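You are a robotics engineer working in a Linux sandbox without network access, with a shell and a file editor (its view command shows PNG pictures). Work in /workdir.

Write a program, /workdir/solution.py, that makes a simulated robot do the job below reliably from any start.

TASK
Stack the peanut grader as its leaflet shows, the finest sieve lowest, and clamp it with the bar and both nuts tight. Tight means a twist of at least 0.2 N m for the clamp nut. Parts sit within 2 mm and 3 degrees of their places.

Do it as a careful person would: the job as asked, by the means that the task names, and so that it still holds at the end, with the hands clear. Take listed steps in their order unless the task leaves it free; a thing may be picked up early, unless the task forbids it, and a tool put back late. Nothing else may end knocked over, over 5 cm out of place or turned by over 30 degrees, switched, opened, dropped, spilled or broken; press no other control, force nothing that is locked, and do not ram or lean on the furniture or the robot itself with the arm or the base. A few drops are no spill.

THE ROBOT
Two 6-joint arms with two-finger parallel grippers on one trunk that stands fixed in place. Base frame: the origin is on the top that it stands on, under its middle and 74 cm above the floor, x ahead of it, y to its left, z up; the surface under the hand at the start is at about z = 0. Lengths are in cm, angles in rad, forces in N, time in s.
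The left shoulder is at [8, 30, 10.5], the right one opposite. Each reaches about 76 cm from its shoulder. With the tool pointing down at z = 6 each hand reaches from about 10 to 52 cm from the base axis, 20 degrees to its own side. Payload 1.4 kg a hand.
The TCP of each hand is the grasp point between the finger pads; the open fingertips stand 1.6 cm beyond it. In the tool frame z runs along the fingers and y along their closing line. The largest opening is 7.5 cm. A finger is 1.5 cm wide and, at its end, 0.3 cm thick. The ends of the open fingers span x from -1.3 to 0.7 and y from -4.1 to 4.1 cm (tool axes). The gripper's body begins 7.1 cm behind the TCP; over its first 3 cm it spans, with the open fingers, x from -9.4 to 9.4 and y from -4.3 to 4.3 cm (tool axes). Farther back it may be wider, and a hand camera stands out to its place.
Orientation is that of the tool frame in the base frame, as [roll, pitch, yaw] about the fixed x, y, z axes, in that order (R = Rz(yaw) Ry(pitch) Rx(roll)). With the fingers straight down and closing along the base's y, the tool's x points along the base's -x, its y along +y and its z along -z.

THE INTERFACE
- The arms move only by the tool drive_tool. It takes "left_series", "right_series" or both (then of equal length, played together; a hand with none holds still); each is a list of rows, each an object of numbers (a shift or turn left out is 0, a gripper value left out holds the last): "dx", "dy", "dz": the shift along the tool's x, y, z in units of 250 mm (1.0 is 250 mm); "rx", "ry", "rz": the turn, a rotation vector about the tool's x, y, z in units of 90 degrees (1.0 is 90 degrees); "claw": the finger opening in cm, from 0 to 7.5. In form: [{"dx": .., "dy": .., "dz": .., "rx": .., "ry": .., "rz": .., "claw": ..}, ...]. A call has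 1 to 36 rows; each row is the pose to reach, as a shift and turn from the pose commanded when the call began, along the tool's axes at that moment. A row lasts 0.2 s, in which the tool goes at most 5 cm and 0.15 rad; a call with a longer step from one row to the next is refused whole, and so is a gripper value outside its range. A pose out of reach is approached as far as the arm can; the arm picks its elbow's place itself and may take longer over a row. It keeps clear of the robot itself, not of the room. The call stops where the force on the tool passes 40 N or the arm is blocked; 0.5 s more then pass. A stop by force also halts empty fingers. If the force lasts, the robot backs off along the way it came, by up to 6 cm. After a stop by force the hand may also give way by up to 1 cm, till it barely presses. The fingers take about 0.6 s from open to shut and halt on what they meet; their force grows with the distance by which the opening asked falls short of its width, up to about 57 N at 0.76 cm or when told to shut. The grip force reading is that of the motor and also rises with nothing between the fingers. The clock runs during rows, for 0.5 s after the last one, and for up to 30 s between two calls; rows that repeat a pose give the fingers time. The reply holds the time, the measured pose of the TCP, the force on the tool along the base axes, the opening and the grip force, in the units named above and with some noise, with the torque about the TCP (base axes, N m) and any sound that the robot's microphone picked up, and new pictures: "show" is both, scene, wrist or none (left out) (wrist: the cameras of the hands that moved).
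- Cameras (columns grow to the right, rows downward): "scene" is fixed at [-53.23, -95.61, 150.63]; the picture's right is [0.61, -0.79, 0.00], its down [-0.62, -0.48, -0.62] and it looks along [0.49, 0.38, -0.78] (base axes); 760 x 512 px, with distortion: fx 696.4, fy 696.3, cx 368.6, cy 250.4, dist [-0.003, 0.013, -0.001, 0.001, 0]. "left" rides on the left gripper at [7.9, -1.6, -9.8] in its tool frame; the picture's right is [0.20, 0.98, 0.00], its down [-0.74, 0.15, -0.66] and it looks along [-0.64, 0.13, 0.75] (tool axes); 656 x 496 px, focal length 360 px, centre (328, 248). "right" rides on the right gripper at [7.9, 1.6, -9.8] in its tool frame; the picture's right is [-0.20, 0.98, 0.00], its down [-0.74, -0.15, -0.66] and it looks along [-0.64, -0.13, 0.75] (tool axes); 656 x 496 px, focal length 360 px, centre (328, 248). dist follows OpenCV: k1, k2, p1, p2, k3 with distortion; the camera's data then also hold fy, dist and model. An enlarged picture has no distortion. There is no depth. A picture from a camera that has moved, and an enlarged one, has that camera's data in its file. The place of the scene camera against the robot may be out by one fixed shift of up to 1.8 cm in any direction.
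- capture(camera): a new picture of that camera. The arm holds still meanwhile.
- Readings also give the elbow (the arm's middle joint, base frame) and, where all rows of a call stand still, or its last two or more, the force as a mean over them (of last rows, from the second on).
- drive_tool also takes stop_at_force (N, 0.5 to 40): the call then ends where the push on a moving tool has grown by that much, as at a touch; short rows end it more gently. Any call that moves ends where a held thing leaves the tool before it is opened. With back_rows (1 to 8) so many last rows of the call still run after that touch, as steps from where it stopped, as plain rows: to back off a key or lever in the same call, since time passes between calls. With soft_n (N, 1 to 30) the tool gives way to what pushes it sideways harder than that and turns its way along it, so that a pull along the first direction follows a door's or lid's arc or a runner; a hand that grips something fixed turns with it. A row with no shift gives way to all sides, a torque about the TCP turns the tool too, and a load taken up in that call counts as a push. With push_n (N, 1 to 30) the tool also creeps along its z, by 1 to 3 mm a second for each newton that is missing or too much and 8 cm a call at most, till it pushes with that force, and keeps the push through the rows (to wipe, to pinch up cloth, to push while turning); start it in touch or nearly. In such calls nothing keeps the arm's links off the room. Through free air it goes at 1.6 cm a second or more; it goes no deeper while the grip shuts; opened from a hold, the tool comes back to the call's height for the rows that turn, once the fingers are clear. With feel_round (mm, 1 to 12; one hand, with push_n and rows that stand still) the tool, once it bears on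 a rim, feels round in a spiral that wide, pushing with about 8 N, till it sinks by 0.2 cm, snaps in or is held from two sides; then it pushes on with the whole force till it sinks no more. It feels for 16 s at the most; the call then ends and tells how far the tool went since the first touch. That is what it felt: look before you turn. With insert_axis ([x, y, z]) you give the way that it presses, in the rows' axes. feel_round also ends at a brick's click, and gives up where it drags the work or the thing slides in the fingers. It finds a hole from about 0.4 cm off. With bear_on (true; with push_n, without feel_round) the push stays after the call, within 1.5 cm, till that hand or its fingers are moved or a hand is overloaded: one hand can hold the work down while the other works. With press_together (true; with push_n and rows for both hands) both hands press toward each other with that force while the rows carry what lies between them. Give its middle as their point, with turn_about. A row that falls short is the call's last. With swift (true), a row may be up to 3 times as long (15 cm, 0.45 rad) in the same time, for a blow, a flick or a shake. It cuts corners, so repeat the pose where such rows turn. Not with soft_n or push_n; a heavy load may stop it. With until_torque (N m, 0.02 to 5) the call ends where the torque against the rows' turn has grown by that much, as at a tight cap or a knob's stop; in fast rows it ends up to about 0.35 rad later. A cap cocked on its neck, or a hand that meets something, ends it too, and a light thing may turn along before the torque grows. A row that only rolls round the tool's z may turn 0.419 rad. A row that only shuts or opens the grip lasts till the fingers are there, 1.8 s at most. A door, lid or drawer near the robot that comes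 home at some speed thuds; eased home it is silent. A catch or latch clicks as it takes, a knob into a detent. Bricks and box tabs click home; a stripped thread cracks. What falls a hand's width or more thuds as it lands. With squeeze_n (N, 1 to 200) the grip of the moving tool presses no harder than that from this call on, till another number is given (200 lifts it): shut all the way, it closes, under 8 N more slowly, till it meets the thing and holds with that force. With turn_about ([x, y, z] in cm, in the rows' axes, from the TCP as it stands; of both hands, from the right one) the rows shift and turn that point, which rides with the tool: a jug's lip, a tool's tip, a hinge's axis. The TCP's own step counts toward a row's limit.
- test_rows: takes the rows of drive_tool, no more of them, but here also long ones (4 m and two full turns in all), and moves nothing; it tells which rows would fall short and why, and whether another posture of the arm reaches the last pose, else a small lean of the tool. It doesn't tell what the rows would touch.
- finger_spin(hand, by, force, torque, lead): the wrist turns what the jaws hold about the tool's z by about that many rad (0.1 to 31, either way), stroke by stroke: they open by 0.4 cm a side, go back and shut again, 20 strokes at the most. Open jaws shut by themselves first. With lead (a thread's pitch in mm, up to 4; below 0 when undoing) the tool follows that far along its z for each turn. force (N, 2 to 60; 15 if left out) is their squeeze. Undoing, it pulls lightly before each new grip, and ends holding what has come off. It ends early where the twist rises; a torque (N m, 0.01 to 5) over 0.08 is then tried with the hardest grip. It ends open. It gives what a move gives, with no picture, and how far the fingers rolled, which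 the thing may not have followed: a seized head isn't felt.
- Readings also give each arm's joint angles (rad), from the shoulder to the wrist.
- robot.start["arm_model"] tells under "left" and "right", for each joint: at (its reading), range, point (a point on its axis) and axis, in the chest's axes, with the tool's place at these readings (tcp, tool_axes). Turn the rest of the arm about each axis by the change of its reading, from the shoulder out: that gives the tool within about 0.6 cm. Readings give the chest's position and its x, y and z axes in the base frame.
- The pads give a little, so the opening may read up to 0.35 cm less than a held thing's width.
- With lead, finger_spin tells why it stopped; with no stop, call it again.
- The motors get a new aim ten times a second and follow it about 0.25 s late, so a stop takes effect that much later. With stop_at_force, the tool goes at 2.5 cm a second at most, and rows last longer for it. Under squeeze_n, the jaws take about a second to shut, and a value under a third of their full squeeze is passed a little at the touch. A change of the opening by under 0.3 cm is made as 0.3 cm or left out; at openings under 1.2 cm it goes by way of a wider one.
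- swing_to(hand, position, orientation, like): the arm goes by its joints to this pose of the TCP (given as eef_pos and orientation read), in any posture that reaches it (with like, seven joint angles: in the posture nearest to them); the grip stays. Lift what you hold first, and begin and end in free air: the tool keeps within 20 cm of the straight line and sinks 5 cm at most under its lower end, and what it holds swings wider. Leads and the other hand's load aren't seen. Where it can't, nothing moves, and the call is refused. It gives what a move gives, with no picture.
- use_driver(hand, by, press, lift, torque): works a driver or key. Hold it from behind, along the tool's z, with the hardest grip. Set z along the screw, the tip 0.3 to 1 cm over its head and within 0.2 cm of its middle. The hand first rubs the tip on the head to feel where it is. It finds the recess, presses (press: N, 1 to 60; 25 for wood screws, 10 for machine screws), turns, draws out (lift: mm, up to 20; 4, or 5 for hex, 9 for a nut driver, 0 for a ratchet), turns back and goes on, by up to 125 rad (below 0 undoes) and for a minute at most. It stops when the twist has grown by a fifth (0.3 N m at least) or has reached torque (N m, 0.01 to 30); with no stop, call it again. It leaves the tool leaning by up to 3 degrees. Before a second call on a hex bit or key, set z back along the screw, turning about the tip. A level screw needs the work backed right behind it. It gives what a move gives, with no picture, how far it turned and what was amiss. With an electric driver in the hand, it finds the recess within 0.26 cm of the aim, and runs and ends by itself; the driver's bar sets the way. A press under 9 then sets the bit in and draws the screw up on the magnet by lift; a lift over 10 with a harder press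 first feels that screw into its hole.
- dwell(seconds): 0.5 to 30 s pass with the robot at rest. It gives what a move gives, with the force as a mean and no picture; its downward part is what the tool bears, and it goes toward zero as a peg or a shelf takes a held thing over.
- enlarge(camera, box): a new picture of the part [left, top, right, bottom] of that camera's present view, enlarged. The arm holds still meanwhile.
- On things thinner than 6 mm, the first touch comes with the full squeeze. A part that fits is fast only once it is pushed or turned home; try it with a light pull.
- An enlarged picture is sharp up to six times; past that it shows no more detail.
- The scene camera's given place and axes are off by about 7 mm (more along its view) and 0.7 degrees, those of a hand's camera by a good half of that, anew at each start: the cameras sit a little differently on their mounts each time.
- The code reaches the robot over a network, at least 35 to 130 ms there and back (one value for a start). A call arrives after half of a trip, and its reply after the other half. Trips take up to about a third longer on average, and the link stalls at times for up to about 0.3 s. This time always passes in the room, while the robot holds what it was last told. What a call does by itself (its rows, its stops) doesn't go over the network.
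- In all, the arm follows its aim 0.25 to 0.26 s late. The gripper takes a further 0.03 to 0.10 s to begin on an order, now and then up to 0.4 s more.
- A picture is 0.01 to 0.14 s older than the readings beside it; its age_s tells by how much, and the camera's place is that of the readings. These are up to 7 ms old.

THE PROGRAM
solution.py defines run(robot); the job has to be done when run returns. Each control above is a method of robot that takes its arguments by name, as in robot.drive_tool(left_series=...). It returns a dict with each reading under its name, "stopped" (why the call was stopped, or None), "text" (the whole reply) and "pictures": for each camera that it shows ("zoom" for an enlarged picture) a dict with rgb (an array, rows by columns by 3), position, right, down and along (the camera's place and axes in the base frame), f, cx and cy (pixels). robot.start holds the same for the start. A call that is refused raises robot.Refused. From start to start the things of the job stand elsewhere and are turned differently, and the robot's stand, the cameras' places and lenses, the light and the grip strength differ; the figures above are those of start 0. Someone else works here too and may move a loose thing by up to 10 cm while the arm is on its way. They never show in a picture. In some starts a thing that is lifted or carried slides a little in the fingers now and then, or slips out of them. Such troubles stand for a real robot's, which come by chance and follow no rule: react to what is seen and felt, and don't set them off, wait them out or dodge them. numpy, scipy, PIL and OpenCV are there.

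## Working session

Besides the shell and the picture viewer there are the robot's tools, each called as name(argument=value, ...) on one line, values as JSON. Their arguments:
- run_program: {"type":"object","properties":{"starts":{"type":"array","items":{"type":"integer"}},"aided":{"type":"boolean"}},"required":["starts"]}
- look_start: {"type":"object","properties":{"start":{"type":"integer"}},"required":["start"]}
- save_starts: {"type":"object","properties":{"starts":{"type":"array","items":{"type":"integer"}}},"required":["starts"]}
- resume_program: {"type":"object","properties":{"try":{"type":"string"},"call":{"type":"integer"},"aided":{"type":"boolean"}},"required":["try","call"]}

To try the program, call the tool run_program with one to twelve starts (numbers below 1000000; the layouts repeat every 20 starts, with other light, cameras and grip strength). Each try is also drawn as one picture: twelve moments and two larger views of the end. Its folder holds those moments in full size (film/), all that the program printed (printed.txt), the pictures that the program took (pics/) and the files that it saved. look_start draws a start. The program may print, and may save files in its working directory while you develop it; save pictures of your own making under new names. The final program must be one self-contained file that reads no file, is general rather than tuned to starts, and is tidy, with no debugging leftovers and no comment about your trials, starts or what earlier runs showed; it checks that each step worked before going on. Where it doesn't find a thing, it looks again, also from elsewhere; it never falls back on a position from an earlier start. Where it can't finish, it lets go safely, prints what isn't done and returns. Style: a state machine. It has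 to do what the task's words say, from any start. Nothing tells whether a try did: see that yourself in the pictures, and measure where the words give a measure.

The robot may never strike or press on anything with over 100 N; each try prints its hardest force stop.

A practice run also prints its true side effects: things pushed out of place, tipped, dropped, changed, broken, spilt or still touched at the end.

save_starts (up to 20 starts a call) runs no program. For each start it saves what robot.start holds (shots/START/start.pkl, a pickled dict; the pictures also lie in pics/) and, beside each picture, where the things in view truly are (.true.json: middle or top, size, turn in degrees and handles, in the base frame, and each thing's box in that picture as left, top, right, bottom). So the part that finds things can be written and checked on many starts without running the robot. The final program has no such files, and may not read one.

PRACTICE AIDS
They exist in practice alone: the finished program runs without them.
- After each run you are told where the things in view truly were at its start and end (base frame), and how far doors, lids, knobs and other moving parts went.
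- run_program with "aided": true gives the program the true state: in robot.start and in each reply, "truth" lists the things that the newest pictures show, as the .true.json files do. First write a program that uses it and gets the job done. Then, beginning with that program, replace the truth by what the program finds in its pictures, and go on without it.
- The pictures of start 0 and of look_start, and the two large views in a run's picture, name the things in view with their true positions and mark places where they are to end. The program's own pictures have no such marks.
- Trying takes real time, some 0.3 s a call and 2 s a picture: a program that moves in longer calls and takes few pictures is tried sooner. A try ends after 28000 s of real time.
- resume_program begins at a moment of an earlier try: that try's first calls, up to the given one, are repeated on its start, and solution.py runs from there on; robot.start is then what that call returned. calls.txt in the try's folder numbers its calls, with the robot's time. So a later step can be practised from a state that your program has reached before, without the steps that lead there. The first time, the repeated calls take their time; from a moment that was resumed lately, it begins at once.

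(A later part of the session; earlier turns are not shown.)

```bash
cd /workdir; cat src/80_job*
```

```text
# ---------------------------------------------------------------------------------------------------
# The job, as a state machine: each state is a method that gives the next state

NESTING, NEST_PLAY = RING_HEIGHT - SKIRT, 0.11
NUT_SEAT, BAR_HOVER = SHOULDER + BAR_HEIGHT, 1.6
NUT_SQUEEZES = (30, 42, SQUEEZE)
SLIP_TWIST, TIGHT_TWIST, LEAST_TWIST = 0.16, 0.36, 0.27
MOST_TROUBLES, MOST_SETBACKS, MOST_STROKES = 30, 20, 280
WIDTHS = {"lid": (2.2, 3.0), "bar": (1.9, 2.7), **{name: (2.2, 3.1) for name in NUTS},
          **{name: (0.12, 0.9) for name in STACK[:-1]}}


@dataclass
class Spin:
    """How the turning of a nut stands.

    Idles are the twists read at the ends of easy strokes; drift is how the nut seems to move along a stroke.
    """
    stroke: Stroke
    idles: list = None
    nut: np.ndarray = None
    drift: np.ndarray = None
    count: int = 0
    slips: int = 0


class Job:
    def __init__(self, robot):
        self.robot = robot
        commands = {}
        self.world = World({hand: Arm(robot, hand, commands) for hand in SIDE})
        self.eyes = Eyes(robot, self.world)
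        self.shots = []
        self.name = None
        self.plan = None
        self.tight = []
        self.setbacks = {}
        self.stops = {}
        self.failures = []
        self.calibrated = False
        self.target = None
        self.trouble = None
        self.troubles = 0
        self.last_seen = None
        self.spin = None
        self.strokes = 0

    def work(self):
        state = self.lift_hands
        while state is not None:
            try:
                state = state()
            except (Trouble, self.robot.Refused) as trouble:
                self.trouble, state = trouble, self.recover

    # ----- shared moves

    def travel(self, arm, goal, want=2.5):
        self.make_way(arm)
        arm.follow(self.world.route(arm, goal, want))

    def is_parked(self, arm):
        return norm(offset(arm.tool, rest_pose(self.world, arm))[:3]) < 6

    def park(self, arm):
        if not self.is_parked(arm):
            arm.follow(self.world.route(arm, rest_pose(self.world, arm), 3.0))

    def park_both(self):
        for arm in sorted(self.world.arms.values(), key=lambda arm: abs(arm.tool[1, 3])):
            self.park(arm)

    def make_way(self, arm):
        for other in self.world.arms.values():
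            if other is not arm:
                self.park(other)

    def view(self, arm, target, nearest, farthest, merit):
        """Take a picture of a point from the pose that merit likes best; None if the arm can't see it."""
        self.make_way(arm)
        tools = view_poses(self.world, arm, target, nearest, farthest, arm.opening)
        if len(tools) == 0:
            return None
        self.travel(arm, tools[np.argmax(merit(tools))], 3.0)
        return self.eyes.without_robot(arm.look())

    def sweep(self, middle, half, count, shots=()):
        """Pictures of a rectangle from the hands' cameras that make up for what the shots at hand lack."""
        places = vector(*grid(*(np.linspace(centre - reach, centre + reach, 15) for centre, reach in zip(middle, half))), BOARD_TOP)
        self.park_both()
        taken = []
        for arm, tool in plan_sweep(self.world, places, shots, count):
            self.travel(arm, tool, 3.0)
            taken.append(self.eyes.without_robot(arm.look()))
        return taken

    # ----- getting to know the place

    def lift_hands(self):
        """Raise the hands straight up till they are above the posts; they lean as the wrists' ranges need it."""
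        for arm in self.world.arms.values():
            self.eyes.calibrate_mount(arm, self.robot.start["pictures"][arm.hand])
            x, y, z, heading, lean, roll = to_params(arm.tool)
            heights = np.linspace(z, max(z, 28.0), 12)
            arm.open(2.0)
            arm.follow(from_params(vector(x, y, heights, heading, np.maximum(lean, (heights - 13) * 2.5 * DEG), roll)))
        return self.survey

    def survey(self):
        """Look round from above for the stand and the board."""
        self.shots = self.sweep(WORK_MIDDLE, (13, 42), 6)
        self.eyes.find_stand(self.shots)
        self.eyes.find_board(self.shots)
        return self.calibrate

    def calibrate(self):
        """Let each hand's camera see the stand from several sides, till its joint offsets are known."""
        things = self.world.things
        for arm in self.world.arms.values():
            used = []

            def merit(tools):
                joints = joints_for(arm.hand, tools)
                fresh = np.min([norm(joints - old) for old in used] + [np.full(len(tools), 1.3)], axis=0)
                return fresh - 0.15 * norm(joints - arm.joints) - 9 * (len(used) < 1) * (tools[:, 2, 3] < 24)

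            for _ in range(9):
                shot = self.view(arm, things["stand"][:3, 3] + 4 * UP, 22, 38, merit)
                if shot is not None and self.eyes.learn_stand(shot) is not None:
                    used.append(shot.joints)
                    self.shots.append(shot)
                if len(used) == 4:
                    break
            else:
                raise Trouble(f"the {arm.hand} camera does not find the stand")
        self.calibrated = True
        return self.take_stock

    def take_stock(self):
        """Find the board exactly, and every part, in the pictures so far and in some that fill their gaps."""
        eyes = self.eyes
        shots = eyes.recall(self.shots)
        shots += self.sweep(self.world.things["board"][:2, 3] - [4, 0], BOARD_HALF[::-1] + 5, 6, shots)
        self.park_both()
        eyes.find_board(shots)
        eyes.align_scene_camera(eyes.overview())
        for name in SIEVES + ("lid", "pan", "bar") + NUTS:
            eyes.spot(name, shots, *eyes.area())
        self.shots = []
        return self.choose

    # ----- picking a part up

    def choose(self):
        """Take up the first piece of the job that is not done yet."""
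        for self.name in PARTS:
            if self.name not in self.world.built:
                self.park_both()
                self.eyes.review(self.eyes.overview(1))
                return self.reach if self.name in self.world.things else self.find
            if self.name in NUTS and self.name not in self.tight:
                return self.take_nut
        return self.finish

    def find(self):
        """Look for the part round the place where it was last, then everywhere."""
        world, eyes, name = self.world, self.eyes, self.name
        self.park_both()
        world.things.pop(name, None)
        areas = [(*eyes.area(), 10)]
        if self.last_seen is not None:
            areas.insert(0, (self.last_seen[:2], (14, 14), 3))
        self.last_seen, shots = None, []
        heights = [0.0, 2.0] + [world.things[top][2, 3] - BOARD_TOP + above for top in world.built[-1:] if top not in NUTS
                                for above in (1.0, SHAPES[top].height) if above > 1 or top == "lid"]
        for middle, half, count in areas:
            shots += self.sweep(middle, half, count, shots)
            for other in PARTS:
                if other not in world.things and other != name:
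                    eyes.spot(other, shots, middle, half)
            if eyes.spot(name, shots, middle, half, heights):
                return self.reach
        world.empty_places = []
        raise Trouble(f"the {name} is nowhere to be seen")

    def seats(self):
        """The poses in which the part may end, in the stand's axes."""
        things, name = self.world.things, self.name
        if name in STACK:
            level = STACK.index(name)
            below = apply(inverse(things["stand"]), things[STACK[level - 1] if level else "stand"][:3, 3])
            return [flat(*nearest_within(np.zeros(2), below[:2], 0.8 * NEST_PLAY), PLATE_TOP + NESTING * level)]
        if name == "bar":
            return [flat(0, 0, SHOULDER)]
        taken = [apply(inverse(things["stand"]), things[nut][:3, 3])[0] for nut in NUTS if nut in self.world.built]
        return [flat(x, 0, NUT_SEAT) for x in (POST_X, -POST_X) if all(x * other < 0 for other in taken)]

    def grip(self):
        plan = self.plan
        frame, heading = self.world.things[plan.name], plan.heading
        if slant(frame) > TUMBLED:
            return tumbled_grip(frame, heading, plan.lean)
        if plan.name == "bar":
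            headings = headings_for("bar", frame, 5)
            heading = headings[np.abs(wrap(headings - heading)).argmin()]
        return grip_pose(plan.name, frame, heading, plan.lean, plan.side)

    def reach(self):
        """Choose a grip, go above it and look whether the part lies as thought."""
        world, name = self.world, self.name
        stand, thought = world.things["stand"], world.things[name]
        self.park_both()
        world.things[name] = shifted(thought, world.sinking(name) * UP)
        if slant(thought) < TUMBLED:
            toll = 0.3 + 0.25 * self.stops.get(name, 0) ** 2
            plan = plan_transfer(world, name, [stand @ seat for seat in self.seats()], toll, self.failures)
        elif name in NUTS:
            plan = plan_righting(world, name)
        else:
            raise Trouble(f"the {name} has fallen over")
        self.plan, plan.goal = plan, inverse(stand) @ plan.goal
        plan.arm.open(grip_opening(name))
        self.travel(plan.arm, shifted(self.grip(), HOVER * UP))
        shot = plan.arm.look()
        if not self.eyes.measure(name, shot):
            world.empty_places.append((name, centre_of(name, thought)))
            self.note_setback()
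            return self.reach if self.eyes.spot(name, [shot], thought[:2, 3], (14, 14)) else self.find
        self.eyes.review(shot)
        frame = world.things[name]
        way_in = shifted(self.grip(), DESCENT + world.sinking(name) * UP)
        rooms = world.clearance(plan.arm, way_in, grip_opening(name), touch=world.bearers(frame) | {name})
        if norm(frame[:3, 3] - thought[:3, 3]) > 1.5 or frame[:3, 2] @ thought[:3, 2] < np.cos(20 * DEG) or rooms.min() < 0:
            self.note_setback()
            return self.reach
        return self.grasp

    def grasp(self):
        """Close the fingers on the part, lift it and see how it lies in them."""
        world, name, arm = self.world, self.name, self.plan.arm
        grip = self.grip()
        arm.line(shifted(grip, 3.2 * UP))
        arm.settle(shifted(grip, 3.2 * UP), 0.15, 2)
        if not self.eyes.measure(name, arm.look()) or norm(offset(grip, self.grip())[:3]) > 1:
            raise Trouble(f"the {name} has moved")
        grip = self.grip()
        arm.follow(through(arm.tool, shifted(grip, np.outer([2.4, 0.3, 0], UP)), 0.8))
        arm.shut(NUT_SQUEEZES[0] if name in NUTS else SQUEEZE)
        if not self.holds(arm):
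            raise Trouble(f"the fingers missed the {name}")
        arm.load = Load(name, inverse(grip) @ world.things.pop(name))
        arm.line(shifted(arm.tool, (HOVER - 2) * UP))
        if not (self.holds(arm) and self.eyes.in_hand(arm, arm.look())):
            raise Trouble(f"the {name} is not in the hand")
        return self.carry

    def holds(self, arm):
        least, most = WIDTHS[self.name]
        return least < arm.opening < most

    # ----- putting it in its place

    def seat_tool(self, stand):
        return tool_for(self.plan.arm.load, stand @ self.plan.goal, self.plan.hold)

    def sight(self, sure=True):
        """Measure load and stand in one picture; gives the step from the load to its goal."""
        arm = self.plan.arm
        shot = arm.look()
        if not (self.holds(arm) and self.eyes.in_hand(arm, shot)):
            raise Trouble(f"the {self.name} is not in the hand")
        stand = self.eyes.learn_stand(shot, sure)
        if stand is None and sure:
            raise Trouble("the stand is out of sight")
        self.target = self.seat_tool(self.world.things["stand"] if stand is None else stand)
        return offset(arm.tool @ arm.load.frame, self.target @ arm.load.frame)

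    def carry(self):
        """Bring the part to where its way in begins."""
        world, plan, arm = self.world, self.plan, self.plan.arm
        stand = world.things["stand"]
        goal = stand @ plan.goal
        way = goal[:3, 3] - (arm.tool @ arm.load.frame)[:3, 3]
        if plan.final and plan.name in STACK and norm(way[:2]) < 1.5 and way[2] > -5:
            plan.hold = inverse(goal) @ shifted(arm.tool, way)
            return self.align
        if plan.final and plan.name in NUTS:
            stroke = best_stroke(world, [arm], [plan.lean], shifted(goal, UP))
            self.spin, plan.hold = Spin(stroke), inverse(goal) @ stroke.tools(goal)[0]
        self.target = self.seat_tool(stand)
        shifts = approach(plan.name, arm.hand, self.target, plan.side, stand) if plan.final else np.outer([2.5, 0], UP)
        self.travel(arm, shifted(self.target, shifts[0]), 2.0)
        if not plan.final and plan.goal[2, 3] < SHOULDER / 2:
            return self.set_down
        self.sight(sure=False)
        if plan.final and plan.name in STACK:
            arm.line(shifted(self.target, shifts[1]))
            self.sight(sure=False)
            arm.follow(through(arm.tool, shifted(self.target, shifts[2:-2]), 1.5))
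        return self.align

    def gap(self):
        """How far above its goal the load first meets something."""
        if not self.plan.final:
            return 0.0
        return COLLAR if self.name == "pan" else SKIRT if self.name in STACK else POST_TOP - self.plan.goal[2, 3]

    def standing(self, error):
        """How far above its goal the load's highest side stands, given the step that would take it there."""
        return min(SHAPES[self.name].radius, POST_X) * norm(error[3:5]) - error[2]

    @staticmethod
    def astray(error):
        """How far at most the bar's holes are from the studs, given the step that would take it to its goal."""
        return norm([norm(error[:2]), POST_X * error[5]]) + 0.4 * min(norm(error[:2]), POST_X * abs(error[5]))

    def align(self):
        """Hover just above the goal till the picture shows the part square over it, or the bar beside it."""
        arm, name = self.plan.arm, self.name
        on_studs = self.plan.final and name not in STACK
        hover, tolerance = (self.gap() + 0.45) * UP, 0.08 if on_studs else 0.12
        if on_studs and name == "bar":
            hover, tolerance = (self.gap() + BAR_HOVER) * UP + beside(arm.hand, self.target), 0.3
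        for attempt in range(7):
            error = self.sight() + np.r_[hover, 0, 0, 0]
            if norm(error[:2]) < tolerance + 0.015 * attempt and abs(error[2]) < 0.25 and norm(error[3:]) < (1.2 + 0.4 * attempt) * DEG:
                break
            if norm(error[:3]) > 0.4:
                arm.line(shifted(self.target, hover), 0.6)
            arm.settle(shifted(self.target, hover), 0.05, 5)
        return self.lower if not on_studs else self.thread if name == "bar" else self.start_nut
< truncated lines 332-360 >
...of its seat."""
        self.note_setback()
        rise = self.gap() + 1.2 + error[2] + SHAPES[self.name].radius * norm(error[3:5])
        self.plan.arm.line(shifted(self.plan.arm.tool, max(rise, 1.2) * UP), 0.5)
        self.plan.troubles += 1
        if self.plan.troubles > 4:
            raise Trouble(f"the {self.name} does not go in")
        return self.align

    def thread(self):
        """Move the bar over the studs and let it down in steps, as long as both its ends follow."""
        arm, gap = self.plan.arm, self.gap()
        arm.line(shifted(self.target, (gap + BAR_HOVER) * UP), 0.6)
        for height in (1.1, 0.5, 0.5, 0.5):
            arm.settle(shifted(self.target, (gap + height) * UP), 0.05, 6)
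            error = self.sight(sure=False)
            if height < 1 and self.astray(error) < 0.12:
                break
        self.eyes.calibration.loosen(0.05, 0.3 * DEG)
        for height in (gap - 0.55, gap - 1.1, 0.6, 0.0):
            if self.astray(error) > 0.7:
                return self.try_again(error)
            arm.line(shifted(self.target, height * UP), 0.2, free=False)
            error = self.sight(sure=False)
            if self.standing(error) > max(height, 0.2) + 0.4:
                return self.feel_for_studs
        arm.relax()
        return self.release

    def feel_for_studs(self):
        """Press on a bar that has not dropped onto the studs, and feel round with it."""
        error = self.sight(sure=False)
        for _ in range(2):
            if self.astray(error) > 0.7 or norm(error[3:5]) > 9 * DEG:
                break
            self.plan.arm.feel_round(10)
            self.eyes.calibration.loosen(0.1, 0.6 * DEG)
            error = self.sight(sure=False)
            if self.astray(error) < 0.6 and (-error[2] < 0.6 or self.standing(error) < 1.2):
                return self.release
        return self.try_again(error)

    def set_down(self):
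        self.plan.arm.line(shifted(self.target, -0.4 * UP), 0.6, free=False)
        self.plan.arm.relax()
        return self.release

    def open_hand(self, arm):
        arm.open(release_opening(self.name))
        if arm.load is not None:
            self.world.things[arm.load.name], arm.load = arm.tool @ arm.load.frame, None

    def let_go(self, arm):
        """Open the fingers and lift them off the part."""
        self.open_hand(arm)
        arm.line(shifted(arm.tool, RETREAT * UP), 1.0)

    def release(self):
        """Let go. A part that was only put down on its way is measured for the next grip."""
        world, plan, name = self.world, self.plan, self.name
        self.let_go(plan.arm)
        if plan.final:
            return self.inspect
        self.stops[name] = self.stops.get(name, 0) + 1
        if slant(plan.goal) > 0.01:
            self.note_setback()
            world.things[name] = flat(*centre_of(name, world.things[name])[:2], BOARD_TOP)
        self.last_seen = world.things[name][:3, 3]
        return self.reach if self.eyes.measure(name, plan.arm.look()) else self.find

    def nearest_seat(self, frame):
        """The part's seat nearest to a pose, in the stand's axes and as high as a nut may stand; and how far off it is."""
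        within = inverse(self.world.things["stand"]) @ frame
        lying, across = within[:3, 3], 2 * POST_X * abs(within[1, 0]) * (self.name == "bar")
        x, _, z = min((seat[:3, 3] for seat in self.seats()), key=lambda place: norm(place - lying))
        seat = flat(x, 0, np.clip(lying[2], z, POST_TOP)) if self.name in NUTS else flat(0, 0, z)
        return seat, norm(seat[:3, 3] - lying) + across

    def look_down(self, arm, seat):
        """The part's pose near a seat, in the stand's axes, as a picture from above shows it; or None."""
        stand, shape = self.world.things["stand"], SHAPES[self.name]
        top = apply(stand @ seat, shape.height * UP)
        marks = np.vstack([apply(stand @ seat, shape.balls[:, :3]), apply(stand, np.vstack(SHAPES["stand"].edges)[::5, :3])])

        def merit(tools):
            cameras = tools @ arm.mount
            rays = cameras[:, :3, 3] - top
            shown = clarity(arm.shot(self.robot.start["pictures"][arm.hand]), marks, cameras).mean(1)
            return 2 * shown + rays[:, 2] / norm(rays) - 0.02 * norm(rays) - 0.15 * norm(joints_for(arm.hand, tools) - arm.joints)

        shot = self.view(arm, top, *((15, 24) if self.name in NUTS else (20, 32)), merit)
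        seen = None if shot is None else self.eyes.learn_stand(shot, bare=self.name not in NUTS)
        return None if seen is None else self.eyes.placed(self.name, shot, seen, seat)

    def inspect(self):
        """Look from above how the part sits, with both hands if in doubt; one that sits well counts as built."""
        world, name = self.world, self.name
        seat, _ = self.nearest_seat(world.things[name])
        play = min(0.35, 0.16 + 0.015 * self.setbacks.get(name, 0)) if name in STACK[1:] else 0.7 if name in NUTS else 0.35
        errors = []
        for arm in sorted(world.arms.values(), key=self.is_parked):
            found = self.look_down(arm, seat)
            if found is None:
                continue
            errors.append(offset(seat, pose(upright(found[:3, 2]), found[:3, 3])))
            error = np.mean(errors, axis=0)
            if name in NUTS:
                sits = -0.3 < seat[2, 3] + error[2] - NUT_SEAT < POST_TOP - NUT_SEAT + 0.2 and norm(error[3:]) < 10 * DEG
            else:
                sits = abs(error[2]) < 0.3 and norm(error[3:]) < 2.3 * DEG
            if sits and norm(error[:2]) < play:
                self.count_as_built(shifted(seat, error[:3] * [1, 1, name in NUTS]))
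                return self.choose
        self.note_setback()
        if not errors:
            self.last_seen = world.things[name][:3, 3]
            return self.find
        world.things[name] = world.things["stand"] @ nudged(seat, error)
        return self.reach

    def count_as_built(self, frame):
        """Note a part's pose, given in the stand's axes; the rings under it can lie only so far off it."""
        things, name = self.world.things, self.name
        things[name] = things["stand"] @ frame
        for under in self.world.built[::-1] if name in STACK else ():
            place = nearest_within(things[under][:2, 3], things[name][:2, 3], NEST_PLAY + 0.03)
            things[under], name = flat(*place, things[under][2, 3]), under
        self.world.built.append(self.name)

    def note_setback(self):
        self.setbacks[self.name] = self.setbacks.get(self.name, 0) + 1
        if self.setbacks[self.name] > MOST_SETBACKS:
            raise Trouble(f"the {self.name} gave too much trouble")

    # ----- the nuts

    def start_nut(self):
        """Press the nut onto the stud's tip, feel round with it unless it sinks onto it, and give it its first stroke."""
        arm, stroke = self.plan.arm, self.spin.stroke
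        angles = np.arange(0, stroke.last - stroke.first, -4 * DEG)
        pressed = shifted(self.target, (self.gap() - 0.6) * UP)
        arm.line(pressed, 0.2, free=False)
        arm.follow(orbit(pressed, self.target @ arm.load.frame, angles[:4]), free=False)
        self.eyes.calibration.loosen(0.05, 0.3 * DEG)
        error = self.sight()
        if -error[2] > self.gap() - 0.17:
            arm.feel_round(8)
            error = self.sight()
        if not 0.17 < self.gap() + error[2] < 0.6 or norm(error[:2]) > 0.6:
            return self.try_again(error)
        arm.follow(orbit(shifted(arm.tool, -0.3 * UP), arm.tool @ arm.load.frame, angles[:-3]), free=False)
        arm.relax()
        return self.release

    def see_nut(self, arm):
        """The nut's pose on its stud as this hand's camera shows it; a nut that has come off is a trouble."""
        world, name = self.world, self.name
        shot = arm.look()
        stand = self.eyes.learn_stand(shot)
        if stand is None:
            raise Trouble("the stand is out of sight")
        x, _, height = apply(inverse(world.things["stand"]), world.things[name][:3, 3])
        found = self.eyes.placed(name, shot, stand, flat(np.sign(x) * POST_X, 0, height))
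        if found is None or norm(found[:2, 3] - [np.sign(x) * POST_X, 0]) > 1.2:
            world.built.remove(name)
            raise Trouble(f"the {name} is not on its stud")
        seat = flat(np.sign(x) * POST_X, 0, max(NUT_SEAT, found[2, 3]))
        world.things[name] = world.things["stand"] @ seat
        return stand @ seat

    def take_nut(self):
        """Bring the open fingers round the nut and go through a stroke with them, to learn its idle twist."""
        world = self.world
        self.park_both()
        stroke = best_stroke(world, world.arms.values(), LEANS[3:], world.things[self.name])
        arm = stroke.arm
        arm.open(release_opening(self.name))
        self.travel(arm, shifted(stroke.tools(world.things[self.name])[0], 2.5 * UP), 2.0)
        arm.follow(through(arm.tool, shifted(stroke.tools(self.see_nut(arm))[0], np.outer([2, 0], UP)), 0.8))
        at_first = self.see_nut(arm)
        arm.follow(stroke.tools(at_first))
        idle = arm.twist
        at_last = self.see_nut(arm)
        self.spin = Spin(stroke, [idle], at_first, at_last[:3, 3] - at_first[:3, 3])
        arm.follow(stroke.tools(at_first)[::-1])
        return self.turn_nut

    def turn_nut(self):
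        """One stroke. Near the seat it goes in pieces, with a harder grip after each slip, till the twist is enough."""
        spin, arm = self.spin, self.spin.stroke.arm
        self.strokes, spin.count = self.strokes + 1, spin.count + 1
        if self.strokes > MOST_STROKES:
            self.trouble = f"the {self.name} does not get tight"
            return self.finish
        if spin.count % 3 == 0:
            spin.nut = self.see_nut(arm)
        standing, tools = self.world.things[self.name][2, 3] - BOARD_TOP - NUT_SEAT, spin.stroke.tools(spin.nut)
        tools = shifted(tools, np.outer(np.linspace(0, 1, len(tools)), spin.drift))
        pressed = shifted(tools, -min(0.45, 0.15 + 0.03 * spin.count) * (standing > 0.6) * UP)
        arm.settle(tools[0], 0.15, 3)
        tight, done = False, 0
        while done < len(tools) and not tight:
            if done == 0 or 0 < spin.slips < len(NUT_SQUEEZES):
                arm.shut(NUT_SQUEEZES[min(spin.slips, len(NUT_SQUEEZES) - 1)])
            if not self.holds(arm):
                raise Trouble(f"the fingers missed the {self.name}")
            piece = pressed[done:] if standing > 0.25 else pressed[done:done + 3]
            arm.follow(piece, free=False)
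            done, twist = done + len(piece), arm.twist - np.median(spin.idles)
            spin.slips += twist > SLIP_TWIST
            tight = twist > (TIGHT_TWIST if spin.slips < len(NUT_SQUEEZES) + 3 else LEAST_TWIST)
        if twist < SLIP_TWIST:
            spin.idles.append(arm.twist)
        arm.relax()
        arm.open(release_opening(self.name))
        self.eyes.calibration.loosen(0.03, 0.2 * DEG)
        if not tight:
            arm.follow(tools[::-1])
            return self.turn_nut
        self.see_nut(arm)
        if self.world.things[self.name][2, 3] - BOARD_TOP - NUT_SEAT > 0.2:
            raise Trouble(f"the {self.name} binds above its seat")
        self.tight.append(self.name)
        arm.line(shifted(arm.tool, 2.5 * UP))
        return self.choose

    # ----- troubles, and the end

    def recover(self):
        """After a trouble, go on with what is still held, or clear the hands and look for the part anew."""
        world, name = self.world, self.name
        self.troubles += 1
        if self.troubles > MOST_TROUBLES:
            return self.finish if self.troubles < MOST_TROUBLES + 3 else self.report
        if not self.calibrated:
            return self.calibrate if "stand" in world.things else self.survey
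        if name is None:
            return self.take_stock
        self.eyes.calibration.loosen(0.3, 2 * DEG)
        for arm in world.arms.values():
            if arm.load is not None and self.holds(arm):
                self.plan.troubles += 1
                self.rise(arm)
                if self.plan.troubles < 3 and self.eyes.in_hand(arm, arm.look()):
                    return self.carry
                self.failures += [self.plan] * 2
                self.put_down(arm)
            elif arm.load is not None or not self.is_parked(arm):
                lost = arm.load is not None
                self.failures += [self.plan] if self.plan is not None and not lost else []
                self.open_hand(arm)
                if lost and self.nearest_seat(world.things[name])[1] > 4:
                    self.last_seen = world.things.pop(name)[:3, 3]
                self.rise(arm)
        if name in world.built or name not in world.things:
            return self.choose
        if self.nearest_seat(world.things[name])[1] < 4:
            return self.inspect
        self.last_seen = world.things[name][:3, 3]
        return self.reach if self.troubles % 2 else self.find

    def rise(self, arm):
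        """Lift the hand by as much as there is room for."""
        tools = shifted(arm.tool, np.outer(np.arange(0, 4.1, 0.5), UP))
        rooms = self.world.clearance(arm, tools, arm.opening, arm.load)
        count = np.argmin(np.r_[rooms >= min(rooms[0] - 0.3, 0.5), False])
        arm.follow(tools[:count:2], free=False)

    def put_down(self, arm):
        """Set the load down where there is most room for it and for the hand."""
        world, load = self.world, arm.load
        turns = flat(0, 0, 0, np.linspace(0, 2 * np.pi, 24 if SHAPES[load.name].round else 2, endpoint=False))
        stops = stops_for(world, load.name) + [world.things["stand"] @ self.plan.goal] * (not self.plan.final)
        tools = np.array([stop @ turns @ inverse(load.frame) for stop in stops])
        rooms = np.array([world.clearance(arm, shifted(options[:, None], DESCENT), release_opening(load.name), touch=world.bearers(stop))
                          for stop, options in zip(stops, tools)]).min(-1)
        merit = np.minimum(rooms, 2.5) - 0.01 * norm(tools[..., :3, 3] - arm.tool[:3, 3])
        tool = tools.reshape(-1, 4, 4)[merit.argmax()]
        self.travel(arm, shifted(tool, 3.5 * UP), 2.0)
        arm.line(shifted(tool, -0.2 * UP), 0.6, free=False)
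        arm.relax()
        self.let_go(arm)

    def finish(self):
        """Put down whatever is still held and take the hands clear."""
        for arm in self.world.arms.values():
            if arm.load is not None:
                self.put_down(arm)
        self.park_both()
        return self.report

    def report(self):
        undone = [f"the {name} is not in its place" for name in PARTS if name not in self.world.built]
        undone += [f"the {name} is not tight" for name in NUTS if name not in self.tight]
        print(f"Not done ({self.trouble}): {'; '.join(undone)}." if undone else "The grader is stacked and clamped.")
```

```bash
cd /workdir; cat src/60_arm*; cat lib/barlog.sh; cat lib/dev.py
```

```text
# ---------------------------------------------------------------------------------------------------
# Driving the arms

FRICTION = np.array([0.006, 0.022, 0.02, 0.023, 0.018, 0.016])
SQUEEZE = 200
MISHAPS = ("out of reach", "leant on")


def usual_lags(hand, joints):
    """How far the joints trail their commands, going down and up; the shoulder does so the more, the more it bears."""
    shoulder, _, _, wrist, _ = skeleton(hand, joints)[1]
    torque = 0.105 * UPPER_ARM * np.sin(joints[1]) + 0.205 * norm((wrist - shoulder)[:2])
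    lags = np.array([-FRICTION, FRICTION]) - [0, 0, 0.003, 0.003, 0, 0]
    lags[:, 1] = -0.007 - 0.003 * abs(torque), 0.007 + 0.0015 * abs(torque)
    return lags


class Arm:
    """One arm. Its joints are soft, so commands lead the wanted angles by what friction holds back.

    Both arms share the record of their commanded poses, as a stop of either resets both.
    """

    def __init__(self, robot, hand, commands):
        self.robot, self.hand, self.reply, self.commands = robot, hand, robot.start, commands
        picture = robot.start["pictures"][hand]
        self.given_mount = inverse(self.reading) @ camera_pose(picture)
        self.mount, self.offsets = self.given_mount, np.zeros(6)
        self.gains = white_balance(picture["rgb"])
        self.extra_lags = np.zeros((2, 6))
        self.load = None

    @property
    def reading(self):
        rot = Rotation.from_euler("xyz", self.reply[self.hand + "_orientation"]).as_matrix()
        return pose(rot, self.reply[self.hand + "_eef_pos"])

    @property
    def joints(self):
        return joints_for(self.hand, self.reading)

    @property
    def tool(self):
        """Where the tool truly is, as far as the calibration knows."""
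        return forward(self.hand, self.joints + self.offsets)

    @property
    def opening(self):
        return self.reply[self.hand + "_opening"]

    @property
    def twist(self):
        """The torque on the tool about the vertical."""
        return self.reply[self.hand + "_wrist_torque"][2]

    def commanded(self):
        """The commanded pose; where that is unknown, the arm is first told to stay as it is."""
        if self.hand not in self.commands:
            here, keys = self.reading, ("_eef_pos", "_orientation", "_joint angles")
            position, orientation, like = (list(self.reply[self.hand + key]) for key in keys)
            try:
                self.reply = self.robot.swing_to(hand=self.hand, position=position, orientation=orientation, like=like)
            except self.robot.Refused:
                pass
            self.commands[self.hand] = here
        return self.commands[self.hand]

    def lags(self, joints):
        return usual_lags(self.hand, joints) + self.extra_lags

    def send(self, commands, claw=None, **options):
        commands = through(self.commanded(), commands, 4.5, 0.14)
        for first in range(0, len(commands), 36):
            batch = commands[first:first + 36]
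            steps = offset(np.eye(4), inverse(self.commanded()) @ batch) / ([25] * 3 + [np.pi / 2] * 3)
            rows = [dict(zip(("dx", "dy", "dz", "rx", "ry", "rz"), step.tolist())) for step in steps]
            if claw is not None:
                rows[0]["claw"] = float(claw)
            self.reply = self.robot.drive_tool(**{self.hand + "_series": rows}, **options)
            self.commands[self.hand] = batch[-1]
            mishap = self.reply["stopped"] or next((words for words in MISHAPS if words in self.reply["text"]), None)
            if mishap:
                self.commands.clear()
                raise Trouble(f"{self.hand} arm: {mishap}")

    def follow(self, tools, free=True):
        """Move through true tool poses. In free air, the friction is learnt from where the joints come to rest."""
        aims = joints_for(self.hand, np.asarray(tools)) - self.offsets
        if joint_margin(aims).min() < min(0, joint_margin(self.joints)) - 0.03:
            raise Trouble(f"the {self.hand} hand does not reach that far")
        push = joints_for(self.hand, self.commanded()) - self.joints
        held, run, commands = self.joints, np.zeros(6), []
        for aim in aims:
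            change = np.where(np.abs(aim - held) > 0.0015, aim - held, 0)
            push = np.where(change == 0, 0.5 * push, np.choose(change > 0, self.lags(aim)))
            run, held = np.where(run * change > 0, run, 0) + change, held + change
            commands.append(np.clip(held + push, JOINT_LOW + 0.01, JOINT_HIGH - 0.01))
        self.send(forward(self.hand, np.array(commands + commands[-1:] * 2)))
        if free:
            if norm(self.tool[:3, 3] - tools[-1][:3, 3]) > 2.0:
                raise Trouble(f"the {self.hand} hand is held back")
            observed = commands[-1] - self.joints - usual_lags(self.hand, self.joints)
            sound = (np.array([-run, run]) > 0.012) & (np.abs(observed) < FRICTION)
            self.extra_lags += 0.45 * sound * (observed - self.extra_lags)

    def line(self, goal, shift=1.5, free=True):
        self.follow(straight(self.tool, goal, shift), free)

    def settle(self, goal, tolerance=0.07, tries=5):
        """Creep up on a pose in free air. A twitch of the last joint makes the arm take even the smallest step."""
        aim = joints_for(self.hand, goal) - self.offsets
        limits = usual_lags(self.hand, aim) + np.outer([-1.15, 1.15], FRICTION)
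        for _ in range(tries):
            error = offset(self.tool, goal)
            if norm(error[:3] * [1, 1, 0.5]) < tolerance and norm(error[3:]) < 0.003 + tolerance / 10:
                break
            short = aim - self.joints
            push = joints_for(self.hand, self.commanded()) - self.joints
            lag = np.choose(short > 0, self.lags(aim))
            push = np.where(np.abs(short) > 0.0017, np.where(push / lag > 0.7, push, 0.7 * lag) + 0.75 * short, 0.6 * push)
            push = np.clip(push, *limits)
            twitch = np.copysign(0.022, push) * (np.arange(6) == 5)
            self.send(forward(self.hand, self.joints + np.array([push, push - twitch, push])))

    def feel_round(self, force):
        """Press the load down and feel round with it till it sinks."""
        self.relax()
        down = self.commanded()[:3, :3].T @ -UP
        self.reply = self.robot.drive_tool(**{self.hand + "_series": [{}] * 3}, push_n=force, feel_round=5, insert_axis=down.tolist())
        self.commands.clear()

    def relax(self):
        """Stop pushing: command the pose that the arm has."""
        self.send([self.reading])

    def open(self, opening):
        if abs(self.opening - opening) > 0.25:
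            self.send([self.commanded()] * 2, claw=opening, squeeze_n=SQUEEZE)

    def shut(self, squeeze=SQUEEZE):
        self.send([self.commanded()] * 2, claw=0, squeeze_n=squeeze)

    def shot(self, picture, masked=True):
        tool = self.tool
        shot = Shot(picture, tool @ self.mount, self.gains)
        shot.arm, shot.joints = self, self.joints
        in_front = False
        if self.load is not None and self.load.name == "bar":
            in_front = shot.silhouette(apply(tool @ self.load.frame, BAR_CORNERS), 14)
        for hull in gripper_hulls(self.opening) if masked else ():
            is_far = hull[:, 1].min() * self.mount[1, 3] < 0 < hull[:, 1].min() * hull[:, 1].max()
            shot.free[shot.silhouette(apply(tool, hull), 5) & ~np.logical_and(in_front, is_far)] = 0
        return shot

    def look(self):
        self.send([self.commanded()], show="wrist")
        return self.shot(self.reply["pictures"][self.hand])


class Calibration:
    """A Kalman filter over each arm's joint offsets and camera mount, and the stand's place and turn."""

    def __init__(self, world):
        self.world = world
        self.state = np.zeros(27)
        self.covariance = np.diag(np.square(([0.03] * 6 + [0.35] * 3 + [0.009] * 3) * 2 + [1, 1, 1]))

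    @staticmethod
    def part(arm):
        return slice(0, 12) if arm.hand == "left" else slice(12, 24)

    def tool(self, shot, state):
        return forward(shot.arm.hand, shot.joints + state[..., self.part(shot.arm)][..., :6])

    def camera(self, shot, state):
        return self.tool(shot, state) @ nudged(shot.arm.given_mount, state[..., self.part(shot.arm)][..., 6:])

    @staticmethod
    def stand(state):
        return flat(state[..., 24], state[..., 25], BOARD_TOP, state[..., 26])

    def reset_stand(self, frame, shift, yaw):
        """Start anew from a guess at the stand's pose."""
        self.state[24:] = *frame[:2, 3], bearing(frame[:3, 0])
        self.covariance[24:], self.covariance[:, 24:] = 0, 0
        self.covariance[24:, 24:] = np.diag(np.square([shift, shift, yaw]))
        self.publish()

    def loosen(self, shift, yaw):
        """Allow for the stand having been pushed a little."""
        self.covariance[24:, 24:] += np.diag(np.square([shift, shift, yaw]))

    def linearised(self, shot, expected, seen, state):
        """The misfit between a frame that the state expects and the camera saw, its slopes, and the joints' play."""
        states = state + 1e-5 * np.vstack([np.zeros(27), np.eye(27)])
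        misfits = offset(expected(states), self.camera(shot, states) @ inverse(shot.camera) @ seen)
        slopes = (misfits[1:] - misfits[0]).T / 1e-5
        joints = slopes[:, self.part(shot.arm)][:, :6]
        return misfits[0], slopes, joints @ joints.T * 0.003 ** 2 + spread(0.04, 0.04, 0.15, 0.15)

    def doubt(self, shot):
        """The covariance of the stand's pose as a shot would show it."""
        _, slopes, play = self.linearised(shot, self.stand, self.stand(self.state), self.state)
        return slopes @ self.covariance @ slopes.T + play

    def observe(self, shot, expected, fit):
        state = self.state
        for _ in range(3):
            misfit, slopes, play = self.linearised(shot, expected, fit.frame, state)
            gain = self.covariance @ slopes.T @ np.linalg.inv(slopes @ self.covariance @ slopes.T + play + 2 * fit.covariance)
            state = self.state - gain @ (misfit + slopes @ (self.state - state))
        self.state, self.covariance = state, self.covariance - gain @ slopes @ self.covariance
        self.publish()

    def publish(self):
        world = self.world
        for arm in world.arms.values():
            own = self.state[self.part(arm)]
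            arm.offsets, arm.mount = own[:6], nudged(arm.given_mount, own[6:])
        if "stand" in world.things:
            change = self.stand(self.state) @ inverse(world.things["stand"])
            for name in ["stand"] + world.built:
                world.things[name] = change @ world.things[name]
#!/bin/bash
# the bar part of a log, with the last fit of each sight
awk '/^reach bar/{f=1} /^reach first/{f=0} f' /workdir/runs/$1*/log.txt | grep -v settle | cut -c1-${W:-150}
import sys,time,pickle,copy,traceback; sys.path.insert(0,'/workdir'); sys.path.insert(0,'/workdir/lib')
import main as m; from main import *
from feas import from_truth
np.set_printoptions(precision=2,suppress=True,linewidth=200)
STD=('t:','stops so far','left_','right_','chest','head pan','right joints allow','left joints allow')
LOG=None
def log(*a):
    global LOG
    if LOG is None: LOG=open('log.txt','w')
    print(*a,file=LOG,flush=True)
class Tap:
    def __init__(s,robot): s.r=robot; s.n=0; s.start=robot.start; s.Refused=robot.Refused; s.truth=robot.start.get('truth'); s.t=0
    def __getattr__(s,k):
        f=getattr(s.r,k)
        def g(**a):
            r=f(**a); s.n+=1; x=[l for l in r['text'].split('\n') if not l.startswith(STD) and l.strip() and 'picture' not in l]; s.truth=r.pop('truth',None) or s.truth; s.t=r.get('t',s.t)
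            if k not in('capture','enlarge') and (x or r['stopped']): log(f'      [{s.n} {k}]',r['stopped'],' | '.join(x)[:300])
            return r
        return g
SHOTS=[]
def extra(shot):
    a=getattr(shot,'arm',None)
    return a and dict(command=None if a.hand not in a.commands else joints_for(a.hand,a.commands[a.hand]),reply={k:v for k,v in a.reply.items() if k.startswith(a.hand)},mount=a.mount,given=a.given_mount,offsets=a.offsets,load=a.load and (a.load.name,a.load.frame))
def install(tap):
    init=Shot.__init__
    def shot_init(s,p,c,g):
        init(s,p,c,g); s.id=len(SHOTS); s.call=tap.n; s.truth=tap.truth; SHOTS.append(None)
    Shot.__init__=shot_init
    loc=m.locate
    def locate_(shot,scene,names,cov,frame=None,shapes=SHAPES,rough=False):
        f=loc(shot,scene,names,cov,frame,shapes,rough); f.shot=shot.id
        if SHOTS[shot.id] is None:
            SHOTS[shot.id]=1; pickle.dump(dict(jpg=cv2.imencode('.png',shot.rgb)[1],f=shot.focal,c=shot.centre+.5,gains=shot.gains,free=np.packbits(shot.free),hand=getattr(getattr(shot,'arm',None),'hand','scene'),truth=shot.truth,call=shot.call,joints=getattr(shot,'joints',None),extra=extra(shot)),open(f's{shot.id}.pkl','wb'))
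        pickle.dump((shot.id,shot.camera,dict(scene),list(names),cov,frame,None if shapes is SHAPES else shapes,copy.copy(f)),open('fits.pkl','ab')); locate_.n+=1
        log(f'        fit {locate_.n-1} s{shot.id} {names[0]}{"+" if len(names)>1 else ""} ev {f.evidence:.2f} cl {f.closeness:.2f} m {f.matched:.2f} seen {f.seen:.2f} step {f.step[:3]} {f.step[3:]/DEG}')
        return f
    locate_.n=0; m.locate=locate_
def errors(job,tap,names=None):
    if not tap.truth: return ''
    L=from_truth(tap.start['truth'])|from_truth(tap.truth) if not job.world.built else from_truth(tap.truth); out=[]
    L|={k:v for k,v in from_truth(tap.start['truth']).items() if k in NUTS and not job.world.built}
    for n,T in job.world.things.items():
        if names and n not in names: continue
        c=[L[k] for k in (NUTS if n in NUTS else [n]) if k in L]
        if c:
            e=min((T[:3,3]-x[:3,3] for x in c),key=norm); out.append(f'{n} {e}')
    return ' '.join(out)
def true_rel(tap,name):
    """true pose of a part in the true stand's axes"""
    if not tap.truth: return ''
    L=from_truth(tap.truth)
    c=[k for k in (NUTS if name in NUTS else [name]) if k in L]
    if 'stand' in L: tap.stand=L['stand']
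    if not c or not hasattr(tap,'stand'): return ''
    k=max(c,key=lambda k:L[k][2,3]); return f'TRUE {apply(inverse(tap.stand),L[k][:3,3])} tilt {slant(L[k])/DEG:.0f}'
def snapshot(job):
    w=job.world
    return dict(things=dict(w.things),built=list(w.built),state=job.eyes.calibration.state.copy(),cov=job.eyes.calibration.covariance.copy(),scene=job.eyes.scene_camera,sg=job.eyes.scene_gains,
      arms={h:dict(extra_lags=a.extra_lags.copy(),command=a.commands.get(h),load=a.load,gains=a.gains,given_mount=a.given_mount) for h,a in w.arms.items()},tight=list(job.tight),stops=dict(job.stops),name=job.name,pictures=job.robot.start['pictures'])
MOVES=[]; T0=time.time()
def instrument(tap,stop=None):
    def wrapm(cls,n,post):
        f=getattr(cls,n)
        def g(s,*a,**k):
            r=f(s,*a,**k); post(s,r,*a); return r
        g.__name__=n; setattr(cls,n,g)
    wrapm(Job,'sight',lambda s,r:log(f'    sight [{tap.n}] {r[:3]} {r[3:]/DEG} load {s.plan.arm.load.frame[:3,3]} F {s.plan.arm.reply[s.plan.arm.hand+"_wrist_force"]} {true_rel(tap,s.name)}'))
    wrapm(Eyes,'placed',lambda s,r,n,*a:log(f'    placed [{tap.n}] {n}',None if r is None else f'{r[:3,3]} tilt {slant(r)/DEG:.1f}',true_rel(tap,n)))
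    wrapm(Arm,'shut',lambda s,r,*a:log(f'    shut [{tap.n}] {s.opening}'))
    pt=m.plan_transfer
    def pt_(*a,f=pt):
        p=f(*a); log(f'    plan {p.name} {p.arm.hand} lean {p.lean/DEG:.0f} side {p.side} pick {p.heading/DEG:.0f} place {to_params(p.goal@p.hold)[3:5]/DEG} final {p.final} goal {p.goal[:3,3]} slant {slant(p.goal)/DEG:.0f}'); return p
    m.plan_transfer=pt_; pr=m.plan_righting; m.plan_righting=lambda *a:pt_(*a,f=pr)
    bs=m.best_stroke
    def bs_(*a):
        r=bs(*a); log(f'    stroke {r.arm.hand} lean {r.lean/DEG:.0f} {r.first/DEG:.0f}..{r.last/DEG:.0f} merit {r.merit:.1f}'); return r
    m.best_stroke=bs_
    ro=World.route
    def ro_(s,arm,goal,want):
        try: return ro(s,arm,goal,want)
        except Trouble:
            pickle.dump((s.things,s.built,{h:(a.tool,a.offsets,a.mount,a.opening,a.load) for h,a in s.arms.items()},arm.hand,goal,want),open(f'route{tap.n}.pkl','wb')); raise
    World.route=ro_
    fo=Arm.follow
    def fo_(s,t,free=True):
        fo(s,t,free)
        if not free and len(t)<=3 and s.opening<2.9 and s.load is None: log(f'    piece [{tap.n}] twist {s.twist} F {s.reply[s.hand+"_wrist_force"]} grip {s.reply[s.hand+"_grasp_force"]} lag {offset(s.tool,t[-1])[:3]} {offset(s.tool,t[-1])[5]/DEG:.1f}')
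    Arm.follow=fo_
    wrapm(Arm,'feel_round',lambda s,r,*a:log(f'    felt [{tap.n}] t={tap.t:.0f}'))
    rl=Arm.relax
    def rl_(s):
        log(f'    relax [{tap.n}] twist {s.twist} F {s.reply[s.hand+"_wrist_force"]} grip {s.reply[s.hand+"_grasp_force"]}'); rl(s)
    Arm.relax=rl_
    wrapm(Job,'take_nut',lambda s,r:log(f'    idle {s.spin.idles} drift {s.spin.drift}'))
    sd=Arm.send; se=Arm.settle
    def sd_(s,c,*a,**k):
        q0=s.joints; sd(s,c,*a,**k); MOVES.append((tap.n,s.hand,q0,joints_for(s.hand,np.asarray(c)),s.joints,getattr(s,'aim',None)))
    def se_(s,goal,*a):
        s.aim=joints_for(s.hand,goal)-s.offsets; n=tap.n; e0=offset(s.tool,goal); se(s,goal,*a); s.aim=None; e=offset(s.tool,goal)
        log(f'        settle {tap.n-n} calls {e0[:3]} -> {e[:3]} {e[3:]/DEG}')
    Arm.send=sd_; Arm.settle=se_
def drive(robot,stop=lambda job,name:False,resume=None):
    tap=Tap(robot)
    if resume: tap.start=dict(robot.start,pictures=pickle.load(open(resume,'rb')).get('pictures') or pickle.load(open('/workdir/shots/19/start.pkl','rb'))['pictures'])
    install(tap); instrument(tap); job=Job(tap); st=job.lift_hands; seq=[]
    if resume:
        S=pickle.load(open(resume,'rb')); w=job.world; w.things=S['things']; w.built=S['built']; job.tight=S['tight']; c=job.eyes.calibration; c.state=S['state']; c.covariance=S['cov']
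        job.eyes.scene_camera=S['scene']; job.calibrated=True; job.eyes.scene_gains=S['sg']
        for h,a in w.arms.items(): a.__dict__.update(S['arms'][h])
        for n in ['stand']+w.built:
            T=w.things[n]; w.things[n]=flat(*T[:2,3],BOARD_TOP+PLATE_TOP+NESTING*STACK.index(n) if n in STACK else T[2,3],bearing(T[:3,0]))
        c.publish(); st=job.choose
    try:
      while st is not None:
        nm=st.__name__
        if nm=='choose': pickle.dump(snapshot(job),open(f'snap{tap.n}.pkl','wb'))
        if stop(job,nm): break
        log(f'{nm} {job.name} [{tap.n}] t={tap.t:.0f} cpu={time.process_time():.0f} real={time.time()-T0:.0f}'); seq.append((nm,job.name))
        try: st=st()
        except (Trouble,tap.Refused) as e:
            log('  TROUBLE',e); print(f'[{tap.n}] {nm}: {e}'); job.trouble,st=e,job.recover
        if nm in('take_stock','survey'): log('  ',errors(job,tap,None if nm=='take_stock' else ['stand','board']),'MISSING',[n for n in PARTS if n not in job.world.things])
    except Exception: traceback.print_exc(file=sys.stdout); log(traceback.format_exc())
    pickle.dump(MOVES,open('moves.pkl','wb'))
    if tap.truth:
        tap.capture(camera='scene'); L=from_truth(tap.truth)
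        if 'stand' in L: print('END',' '.join(f"{n[:3]} {apply(inverse(L['stand']),L[n][:3,3])+[0,0,.05]}" for n in PARTS if n in L))
    print('built',len(job.world.built),'tight',len(job.tight),'setbacks',job.setbacks,'calls',tap.n,'t',tap.t,f'cpu {time.process_time():.0f}')
    return job
def quick_nuts():
    tn=Job.turn_nut
    def turn_nut(s):
        if s.spin.count<2: return tn(s)
        arm=s.spin.stroke.arm; s.see_nut(arm); s.tight.append(s.name); arm.line(shifted(arm.tool,2.5*UP)); return s.choose
    Job.turn_nut=turn_nut
def pack(sh): return dict(png=cv2.imencode('.png',sh.rgb)[1],f=sh.focal,c=sh.centre+.5,gains=sh.gains,free=np.packbits(sh.free),camera=sh.camera,hand=getattr(sh.arm,'hand','scene'))
def stock_dump():
    """stop after take_stock and save all that it works on"""
    sp=Eyes.spot; keep={}
    def spot(s,name,shots,*a):
        if not keep:
            s.robot.capture(camera='scene'); keep['x']=1
            pickle.dump(dict(shots=[pack(x) for x in shots],small=pack(s.overview(1)),things=dict(s.world.things),truth=s.robot.truth,arms={h:(a.tool,a.offsets,a.mount) for h,a in s.world.arms.items()}),open('stock.pkl','wb'))
        return sp(s,name,shots,*a)
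    Eyes.spot=spot
def which(robot):
    """the snapshot that belongs to the moment this run was resumed from"""
    import glob,re
    t=robot.start.get('t',0)
    if t<1: return None
    here={h:np.array(robot.start[h+'_eef_pos']) for h in SIDE}; best=(9,None)
    for f in glob.glob('/workdir/runs/0[3-9]*/log.txt')+glob.glob('/workdir/runs/1*/log.txt'):
        for n,tt in re.findall(r'^choose .*\[(\d+)\] t=(\d+)',open(f).read(),re.M):
            if abs(int(tt)-t)<1.1:
                p=f.replace('log.txt',f'snap{n}.pkl'); S=pickle.load(open(p,'rb'))
                d=sum(norm(S['arms'][h]['command'][:3,3]-here[h]) for h in SIDE if S['arms'][h]['command'] is not None)
                best=min(best,(d,p))
    print('resume',best); return best[1]
```

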